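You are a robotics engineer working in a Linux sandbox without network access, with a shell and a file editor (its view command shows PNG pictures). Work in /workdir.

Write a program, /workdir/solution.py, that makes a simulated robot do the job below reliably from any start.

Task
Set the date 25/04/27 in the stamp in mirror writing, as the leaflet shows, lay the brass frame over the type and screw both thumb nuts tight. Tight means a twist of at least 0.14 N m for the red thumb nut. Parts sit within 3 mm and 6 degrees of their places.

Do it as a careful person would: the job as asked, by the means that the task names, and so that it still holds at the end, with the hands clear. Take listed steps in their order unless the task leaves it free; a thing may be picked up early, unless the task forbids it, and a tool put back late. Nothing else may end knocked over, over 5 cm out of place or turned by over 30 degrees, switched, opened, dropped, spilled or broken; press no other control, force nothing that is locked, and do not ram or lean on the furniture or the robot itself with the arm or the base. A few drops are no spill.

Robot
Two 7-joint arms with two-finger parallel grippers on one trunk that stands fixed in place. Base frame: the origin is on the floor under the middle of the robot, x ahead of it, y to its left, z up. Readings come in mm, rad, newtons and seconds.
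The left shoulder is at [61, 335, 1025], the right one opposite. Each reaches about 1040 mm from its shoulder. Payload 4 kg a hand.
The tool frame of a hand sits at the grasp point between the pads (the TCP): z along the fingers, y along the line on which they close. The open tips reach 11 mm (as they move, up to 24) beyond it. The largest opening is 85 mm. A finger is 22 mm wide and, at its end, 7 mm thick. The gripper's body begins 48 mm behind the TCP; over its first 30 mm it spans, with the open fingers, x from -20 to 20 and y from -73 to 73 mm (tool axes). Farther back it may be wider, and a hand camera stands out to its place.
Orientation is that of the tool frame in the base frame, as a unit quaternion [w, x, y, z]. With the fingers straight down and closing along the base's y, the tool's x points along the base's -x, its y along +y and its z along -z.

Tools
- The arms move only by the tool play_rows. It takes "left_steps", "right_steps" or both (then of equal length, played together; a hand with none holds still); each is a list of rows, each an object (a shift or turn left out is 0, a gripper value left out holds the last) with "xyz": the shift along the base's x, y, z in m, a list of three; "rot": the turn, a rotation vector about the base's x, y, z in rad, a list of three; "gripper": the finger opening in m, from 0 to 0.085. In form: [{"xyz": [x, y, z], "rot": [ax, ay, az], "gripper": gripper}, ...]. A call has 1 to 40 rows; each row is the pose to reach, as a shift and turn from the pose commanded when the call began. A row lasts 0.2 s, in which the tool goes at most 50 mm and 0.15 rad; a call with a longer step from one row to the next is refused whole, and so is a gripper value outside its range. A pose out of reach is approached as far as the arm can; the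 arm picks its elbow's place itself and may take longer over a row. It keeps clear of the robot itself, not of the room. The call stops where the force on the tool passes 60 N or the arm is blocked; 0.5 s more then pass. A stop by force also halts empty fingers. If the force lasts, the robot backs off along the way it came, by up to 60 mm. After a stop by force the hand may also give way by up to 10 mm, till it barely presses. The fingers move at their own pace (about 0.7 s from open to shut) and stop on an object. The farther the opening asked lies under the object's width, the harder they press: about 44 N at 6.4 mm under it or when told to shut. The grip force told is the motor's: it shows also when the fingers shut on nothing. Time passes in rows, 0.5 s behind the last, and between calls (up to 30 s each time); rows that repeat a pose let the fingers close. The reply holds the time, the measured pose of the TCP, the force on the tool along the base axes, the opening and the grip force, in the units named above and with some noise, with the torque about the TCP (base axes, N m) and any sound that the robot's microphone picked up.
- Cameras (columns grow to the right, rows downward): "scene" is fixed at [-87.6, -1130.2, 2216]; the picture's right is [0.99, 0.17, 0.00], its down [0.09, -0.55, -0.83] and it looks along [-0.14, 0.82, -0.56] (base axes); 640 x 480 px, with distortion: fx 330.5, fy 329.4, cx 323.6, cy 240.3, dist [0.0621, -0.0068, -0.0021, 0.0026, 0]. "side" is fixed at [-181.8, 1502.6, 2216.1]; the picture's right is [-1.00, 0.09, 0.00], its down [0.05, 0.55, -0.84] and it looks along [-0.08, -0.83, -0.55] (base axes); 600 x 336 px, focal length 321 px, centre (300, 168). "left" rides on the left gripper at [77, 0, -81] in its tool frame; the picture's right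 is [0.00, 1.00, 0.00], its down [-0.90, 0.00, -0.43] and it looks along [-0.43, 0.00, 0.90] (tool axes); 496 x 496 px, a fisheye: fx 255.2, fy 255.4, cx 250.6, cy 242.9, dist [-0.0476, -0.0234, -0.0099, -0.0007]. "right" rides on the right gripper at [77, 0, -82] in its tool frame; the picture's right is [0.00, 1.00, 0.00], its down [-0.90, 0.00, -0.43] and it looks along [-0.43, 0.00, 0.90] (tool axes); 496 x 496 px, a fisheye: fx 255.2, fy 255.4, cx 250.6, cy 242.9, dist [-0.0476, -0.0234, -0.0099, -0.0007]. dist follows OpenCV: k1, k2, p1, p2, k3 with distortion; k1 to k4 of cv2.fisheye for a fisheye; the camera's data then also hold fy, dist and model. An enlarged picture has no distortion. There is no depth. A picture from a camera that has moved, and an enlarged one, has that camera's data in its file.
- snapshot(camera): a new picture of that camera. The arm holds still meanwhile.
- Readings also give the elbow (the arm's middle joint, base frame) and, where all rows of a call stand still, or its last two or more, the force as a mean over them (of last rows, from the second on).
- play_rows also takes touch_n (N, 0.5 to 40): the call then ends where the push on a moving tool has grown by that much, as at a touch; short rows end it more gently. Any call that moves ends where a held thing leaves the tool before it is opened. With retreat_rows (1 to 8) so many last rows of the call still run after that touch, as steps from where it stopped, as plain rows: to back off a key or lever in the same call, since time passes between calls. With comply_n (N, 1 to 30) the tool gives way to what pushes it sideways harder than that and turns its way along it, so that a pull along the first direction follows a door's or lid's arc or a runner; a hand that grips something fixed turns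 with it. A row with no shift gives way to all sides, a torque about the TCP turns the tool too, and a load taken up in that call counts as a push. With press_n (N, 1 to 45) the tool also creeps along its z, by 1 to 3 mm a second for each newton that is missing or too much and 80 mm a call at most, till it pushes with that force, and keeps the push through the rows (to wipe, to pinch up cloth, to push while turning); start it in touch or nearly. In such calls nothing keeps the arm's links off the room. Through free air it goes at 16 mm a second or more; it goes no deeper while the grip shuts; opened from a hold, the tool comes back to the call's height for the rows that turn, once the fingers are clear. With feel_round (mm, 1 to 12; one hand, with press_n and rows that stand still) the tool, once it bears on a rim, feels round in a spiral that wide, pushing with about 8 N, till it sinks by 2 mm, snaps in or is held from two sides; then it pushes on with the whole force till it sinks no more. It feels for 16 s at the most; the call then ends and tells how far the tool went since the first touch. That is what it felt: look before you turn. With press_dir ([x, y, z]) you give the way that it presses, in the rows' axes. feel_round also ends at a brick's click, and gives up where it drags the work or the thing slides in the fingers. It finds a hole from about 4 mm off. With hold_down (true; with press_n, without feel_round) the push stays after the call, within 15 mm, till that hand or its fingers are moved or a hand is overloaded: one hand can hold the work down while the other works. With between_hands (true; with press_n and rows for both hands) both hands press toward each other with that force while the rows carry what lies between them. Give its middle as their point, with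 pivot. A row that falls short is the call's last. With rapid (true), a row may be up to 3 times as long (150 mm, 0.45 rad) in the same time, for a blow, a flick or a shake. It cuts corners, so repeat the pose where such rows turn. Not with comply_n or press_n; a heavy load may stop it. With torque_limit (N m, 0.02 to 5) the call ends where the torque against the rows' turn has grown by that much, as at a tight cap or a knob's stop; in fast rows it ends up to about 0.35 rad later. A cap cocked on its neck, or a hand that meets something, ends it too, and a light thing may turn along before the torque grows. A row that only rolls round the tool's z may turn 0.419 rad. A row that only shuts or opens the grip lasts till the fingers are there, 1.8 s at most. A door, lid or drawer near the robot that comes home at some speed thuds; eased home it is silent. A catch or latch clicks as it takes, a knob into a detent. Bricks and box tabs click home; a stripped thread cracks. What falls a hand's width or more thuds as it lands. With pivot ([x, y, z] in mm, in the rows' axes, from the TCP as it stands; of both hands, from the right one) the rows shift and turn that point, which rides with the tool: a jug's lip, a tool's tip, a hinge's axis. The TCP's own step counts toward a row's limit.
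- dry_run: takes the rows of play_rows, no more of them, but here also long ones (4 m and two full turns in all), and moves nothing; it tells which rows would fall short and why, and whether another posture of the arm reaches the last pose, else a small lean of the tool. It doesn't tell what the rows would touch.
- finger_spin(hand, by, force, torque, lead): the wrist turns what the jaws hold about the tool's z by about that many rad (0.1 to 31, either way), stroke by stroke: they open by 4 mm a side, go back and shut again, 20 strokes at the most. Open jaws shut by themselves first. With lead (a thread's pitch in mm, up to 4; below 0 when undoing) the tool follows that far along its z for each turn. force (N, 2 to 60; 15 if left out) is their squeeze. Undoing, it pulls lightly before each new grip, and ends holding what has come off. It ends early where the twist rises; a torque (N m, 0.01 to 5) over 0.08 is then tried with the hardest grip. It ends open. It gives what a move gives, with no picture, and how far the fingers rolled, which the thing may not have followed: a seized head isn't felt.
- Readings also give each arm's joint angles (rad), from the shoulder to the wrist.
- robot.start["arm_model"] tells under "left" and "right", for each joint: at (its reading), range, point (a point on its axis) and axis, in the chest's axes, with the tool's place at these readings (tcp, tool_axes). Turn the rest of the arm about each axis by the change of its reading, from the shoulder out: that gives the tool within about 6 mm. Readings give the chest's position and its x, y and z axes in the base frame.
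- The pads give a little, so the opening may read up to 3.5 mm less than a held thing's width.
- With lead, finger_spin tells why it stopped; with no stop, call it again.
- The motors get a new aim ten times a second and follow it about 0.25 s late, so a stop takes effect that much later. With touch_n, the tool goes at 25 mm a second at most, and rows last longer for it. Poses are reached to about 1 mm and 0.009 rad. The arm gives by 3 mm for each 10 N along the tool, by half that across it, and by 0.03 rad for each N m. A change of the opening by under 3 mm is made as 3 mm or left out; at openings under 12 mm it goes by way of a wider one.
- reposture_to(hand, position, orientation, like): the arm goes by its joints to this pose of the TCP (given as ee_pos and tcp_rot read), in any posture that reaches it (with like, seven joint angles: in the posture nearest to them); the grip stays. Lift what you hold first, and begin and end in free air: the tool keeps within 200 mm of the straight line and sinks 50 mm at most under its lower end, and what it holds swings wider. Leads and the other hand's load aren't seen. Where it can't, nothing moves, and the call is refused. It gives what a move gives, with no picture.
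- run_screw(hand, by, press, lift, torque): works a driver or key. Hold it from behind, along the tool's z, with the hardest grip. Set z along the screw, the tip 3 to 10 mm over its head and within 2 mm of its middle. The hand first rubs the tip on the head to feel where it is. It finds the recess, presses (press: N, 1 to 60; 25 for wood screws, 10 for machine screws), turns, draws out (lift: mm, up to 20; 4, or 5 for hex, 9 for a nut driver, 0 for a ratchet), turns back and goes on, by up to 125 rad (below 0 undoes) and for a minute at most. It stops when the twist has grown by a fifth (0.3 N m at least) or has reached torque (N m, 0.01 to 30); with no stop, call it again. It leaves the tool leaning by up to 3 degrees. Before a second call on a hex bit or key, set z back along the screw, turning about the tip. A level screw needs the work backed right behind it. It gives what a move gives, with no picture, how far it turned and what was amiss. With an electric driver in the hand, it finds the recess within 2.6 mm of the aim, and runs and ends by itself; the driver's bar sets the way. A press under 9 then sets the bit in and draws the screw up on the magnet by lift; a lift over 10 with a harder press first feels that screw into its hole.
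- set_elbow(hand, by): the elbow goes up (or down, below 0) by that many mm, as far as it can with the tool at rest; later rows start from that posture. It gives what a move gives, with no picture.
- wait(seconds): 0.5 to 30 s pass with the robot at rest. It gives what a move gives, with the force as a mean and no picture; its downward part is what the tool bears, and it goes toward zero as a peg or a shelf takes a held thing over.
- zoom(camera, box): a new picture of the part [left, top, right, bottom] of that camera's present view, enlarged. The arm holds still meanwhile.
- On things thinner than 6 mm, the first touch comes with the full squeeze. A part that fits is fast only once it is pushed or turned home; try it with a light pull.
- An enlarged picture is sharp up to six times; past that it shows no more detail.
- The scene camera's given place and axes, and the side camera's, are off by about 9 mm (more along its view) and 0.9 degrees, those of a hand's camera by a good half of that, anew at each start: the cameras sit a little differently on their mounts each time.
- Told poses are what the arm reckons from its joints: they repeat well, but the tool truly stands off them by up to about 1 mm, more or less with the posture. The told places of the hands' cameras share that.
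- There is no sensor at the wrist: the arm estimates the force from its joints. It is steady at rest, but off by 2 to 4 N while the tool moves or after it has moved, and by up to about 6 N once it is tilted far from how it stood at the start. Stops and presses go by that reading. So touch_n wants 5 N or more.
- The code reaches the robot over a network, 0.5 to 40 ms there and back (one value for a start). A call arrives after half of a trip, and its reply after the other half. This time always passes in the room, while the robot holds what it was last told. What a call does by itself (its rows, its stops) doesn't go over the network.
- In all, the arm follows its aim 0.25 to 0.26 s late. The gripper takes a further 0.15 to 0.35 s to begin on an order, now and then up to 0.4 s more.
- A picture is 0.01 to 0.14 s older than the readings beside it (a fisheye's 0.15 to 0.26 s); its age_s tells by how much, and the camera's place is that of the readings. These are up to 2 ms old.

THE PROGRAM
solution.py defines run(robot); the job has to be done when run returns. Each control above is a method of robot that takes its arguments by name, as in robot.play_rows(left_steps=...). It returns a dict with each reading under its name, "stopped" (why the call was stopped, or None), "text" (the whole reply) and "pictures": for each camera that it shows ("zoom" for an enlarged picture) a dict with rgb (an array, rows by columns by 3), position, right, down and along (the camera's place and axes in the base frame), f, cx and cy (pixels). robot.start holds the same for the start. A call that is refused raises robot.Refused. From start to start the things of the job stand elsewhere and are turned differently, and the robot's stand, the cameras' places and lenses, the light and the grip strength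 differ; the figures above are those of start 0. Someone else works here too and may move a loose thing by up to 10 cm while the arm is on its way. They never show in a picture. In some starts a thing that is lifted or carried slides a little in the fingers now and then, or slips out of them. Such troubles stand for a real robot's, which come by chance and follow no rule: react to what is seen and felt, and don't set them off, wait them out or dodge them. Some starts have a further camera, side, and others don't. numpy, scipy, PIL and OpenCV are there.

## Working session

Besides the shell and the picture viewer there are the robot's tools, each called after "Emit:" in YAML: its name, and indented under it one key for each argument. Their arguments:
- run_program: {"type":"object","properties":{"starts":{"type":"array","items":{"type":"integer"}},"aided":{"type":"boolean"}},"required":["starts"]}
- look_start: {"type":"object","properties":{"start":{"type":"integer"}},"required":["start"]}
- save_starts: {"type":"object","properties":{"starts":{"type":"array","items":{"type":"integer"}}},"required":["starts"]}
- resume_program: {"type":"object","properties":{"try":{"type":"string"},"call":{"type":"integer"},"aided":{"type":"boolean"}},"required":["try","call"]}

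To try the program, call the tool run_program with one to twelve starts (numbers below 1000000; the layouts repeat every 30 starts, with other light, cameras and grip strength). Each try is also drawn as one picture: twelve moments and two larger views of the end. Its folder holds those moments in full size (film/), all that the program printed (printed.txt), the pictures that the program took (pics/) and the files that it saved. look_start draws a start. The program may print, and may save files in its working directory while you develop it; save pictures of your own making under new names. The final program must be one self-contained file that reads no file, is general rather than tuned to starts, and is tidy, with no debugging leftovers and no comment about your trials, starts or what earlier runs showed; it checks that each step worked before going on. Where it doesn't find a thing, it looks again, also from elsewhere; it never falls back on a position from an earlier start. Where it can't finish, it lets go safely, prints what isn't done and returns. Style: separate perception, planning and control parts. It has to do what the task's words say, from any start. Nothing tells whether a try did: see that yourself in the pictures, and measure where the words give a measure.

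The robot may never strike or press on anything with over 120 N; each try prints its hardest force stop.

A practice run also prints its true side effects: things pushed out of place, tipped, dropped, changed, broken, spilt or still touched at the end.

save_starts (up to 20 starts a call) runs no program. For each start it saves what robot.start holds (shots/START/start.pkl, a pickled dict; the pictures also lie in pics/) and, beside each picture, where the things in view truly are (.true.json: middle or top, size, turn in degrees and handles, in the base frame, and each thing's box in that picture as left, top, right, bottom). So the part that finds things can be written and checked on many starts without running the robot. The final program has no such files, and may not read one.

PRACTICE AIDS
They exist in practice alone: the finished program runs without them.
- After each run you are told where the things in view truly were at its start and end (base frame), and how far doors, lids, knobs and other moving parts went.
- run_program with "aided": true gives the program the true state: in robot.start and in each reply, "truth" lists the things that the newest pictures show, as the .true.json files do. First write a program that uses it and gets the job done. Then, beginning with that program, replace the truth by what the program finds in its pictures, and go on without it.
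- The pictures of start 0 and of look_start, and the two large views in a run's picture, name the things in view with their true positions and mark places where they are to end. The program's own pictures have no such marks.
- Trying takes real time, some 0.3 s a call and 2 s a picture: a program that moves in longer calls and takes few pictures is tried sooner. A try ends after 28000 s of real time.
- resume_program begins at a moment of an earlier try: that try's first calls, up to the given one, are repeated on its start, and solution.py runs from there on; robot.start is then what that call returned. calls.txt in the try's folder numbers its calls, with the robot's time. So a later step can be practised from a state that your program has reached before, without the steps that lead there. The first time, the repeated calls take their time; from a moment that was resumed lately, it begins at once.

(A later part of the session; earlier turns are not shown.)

View /workdir/pics/ends.png

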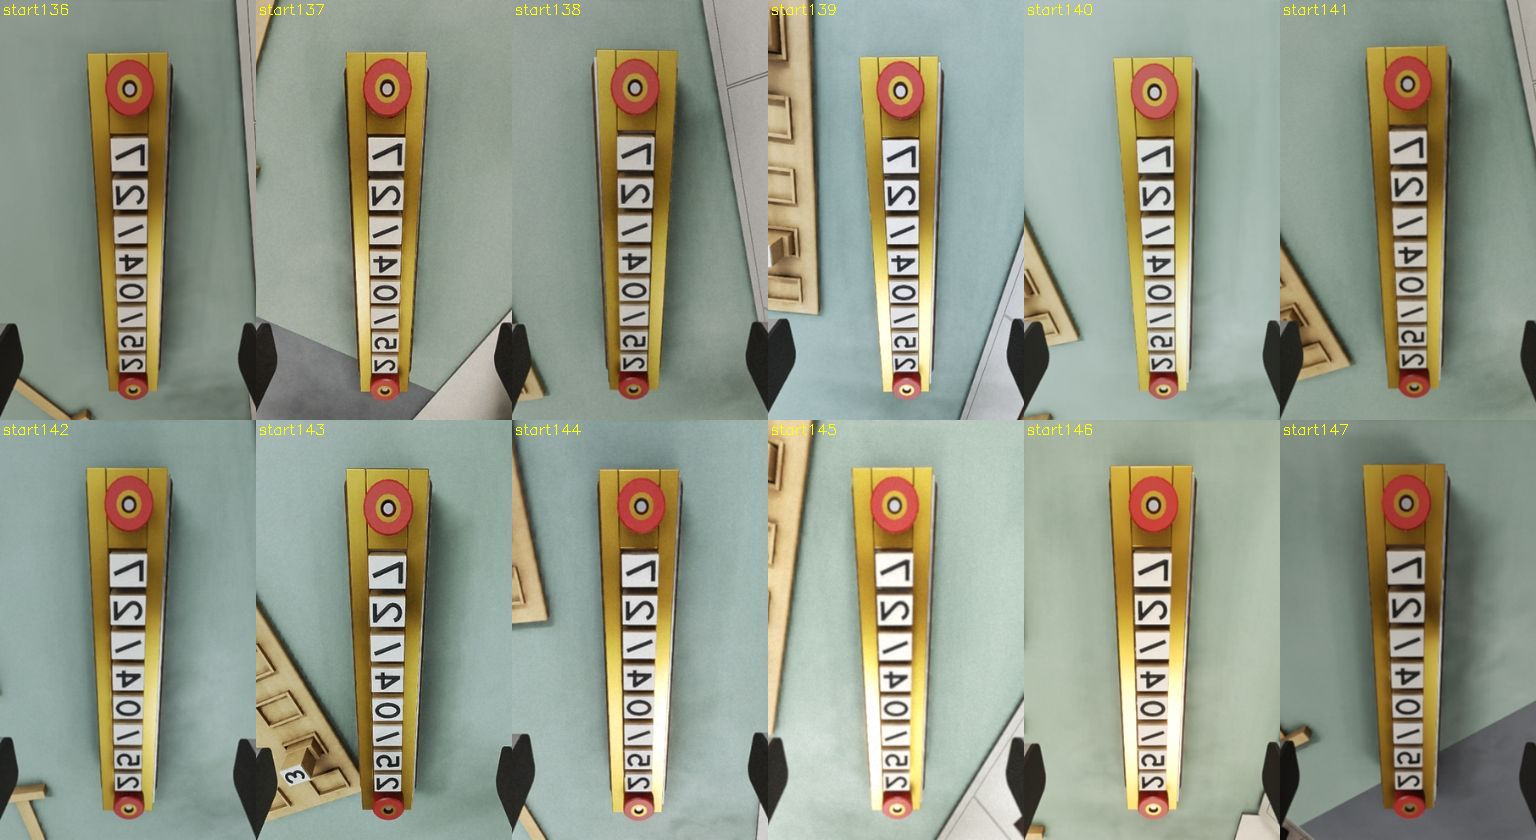

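View /workdir/pics/m.png

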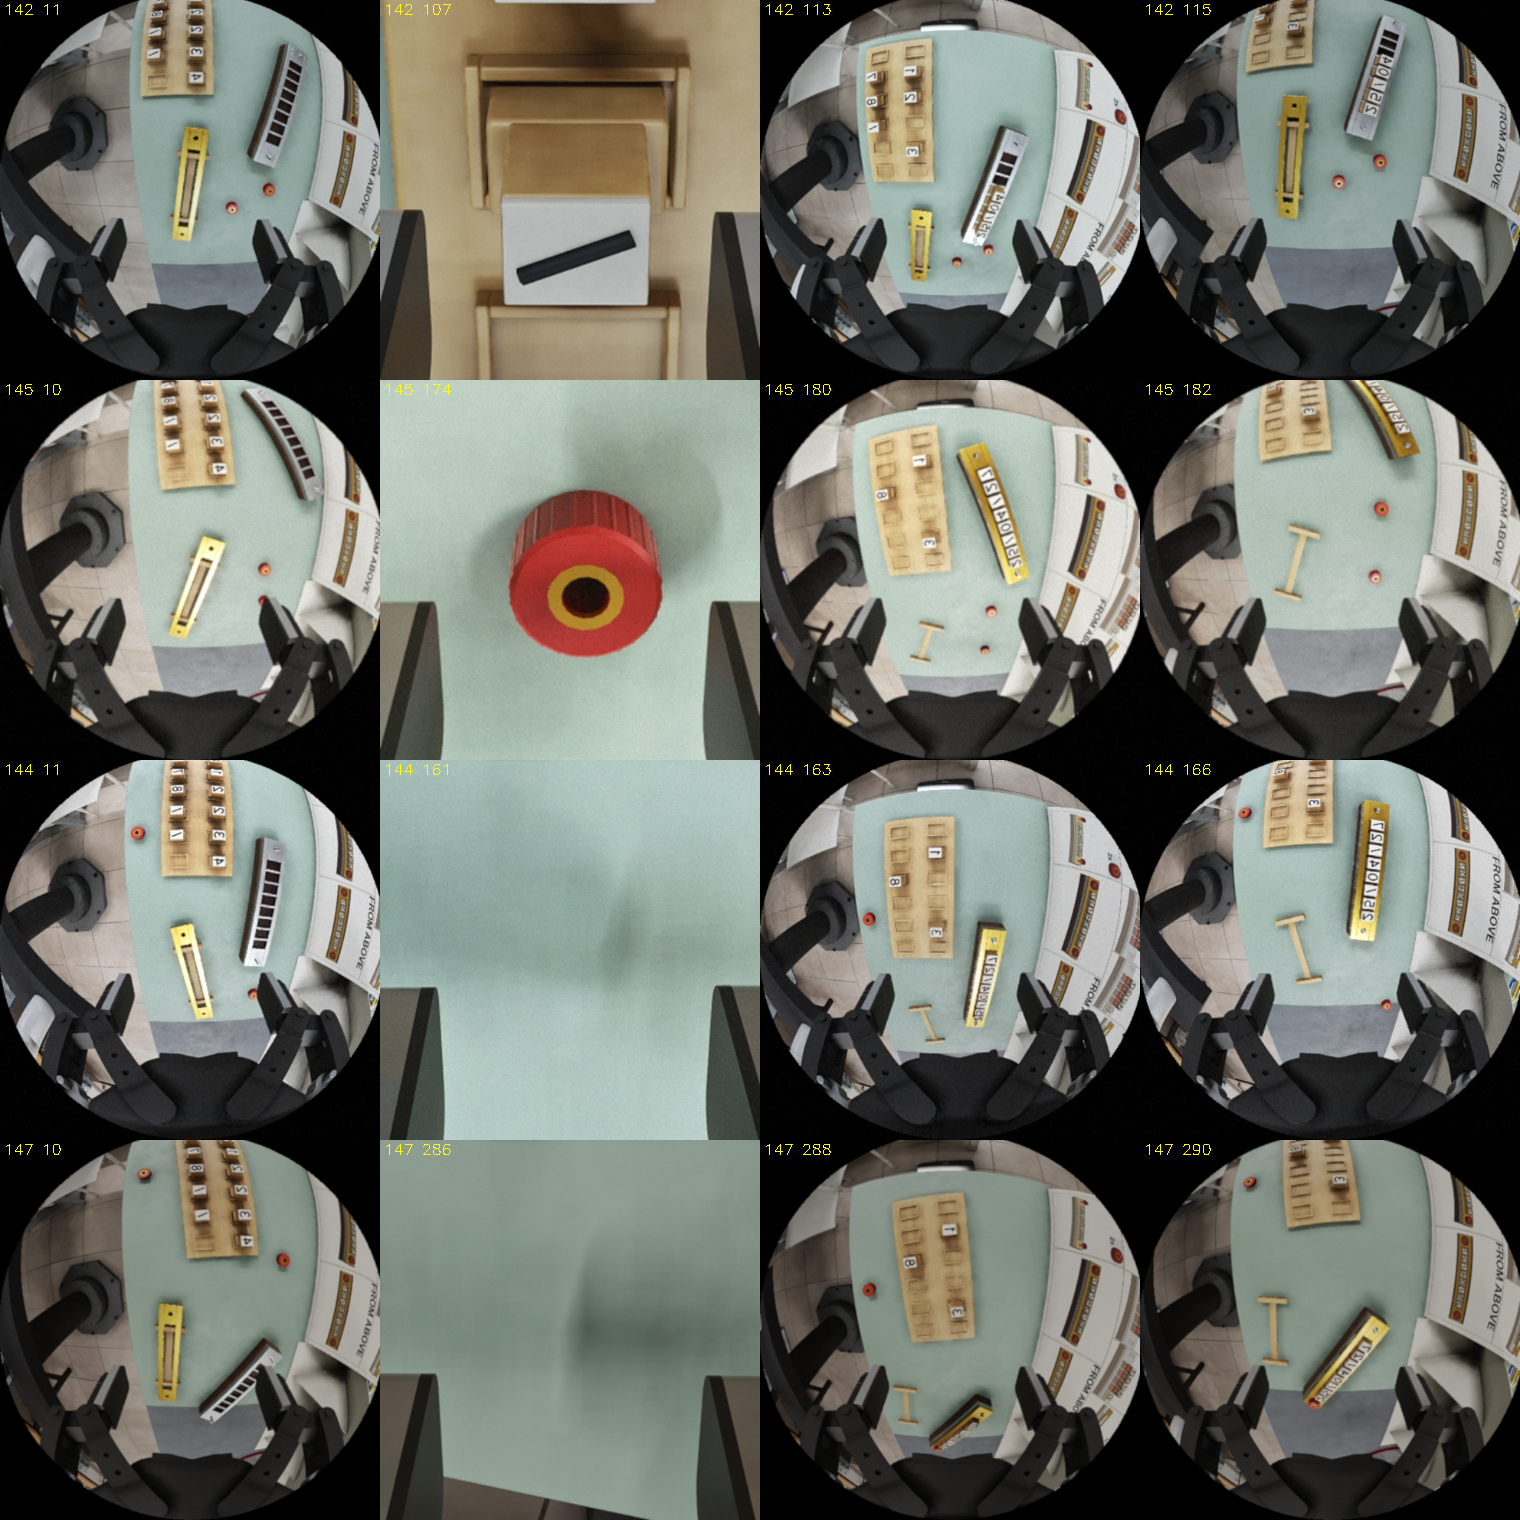

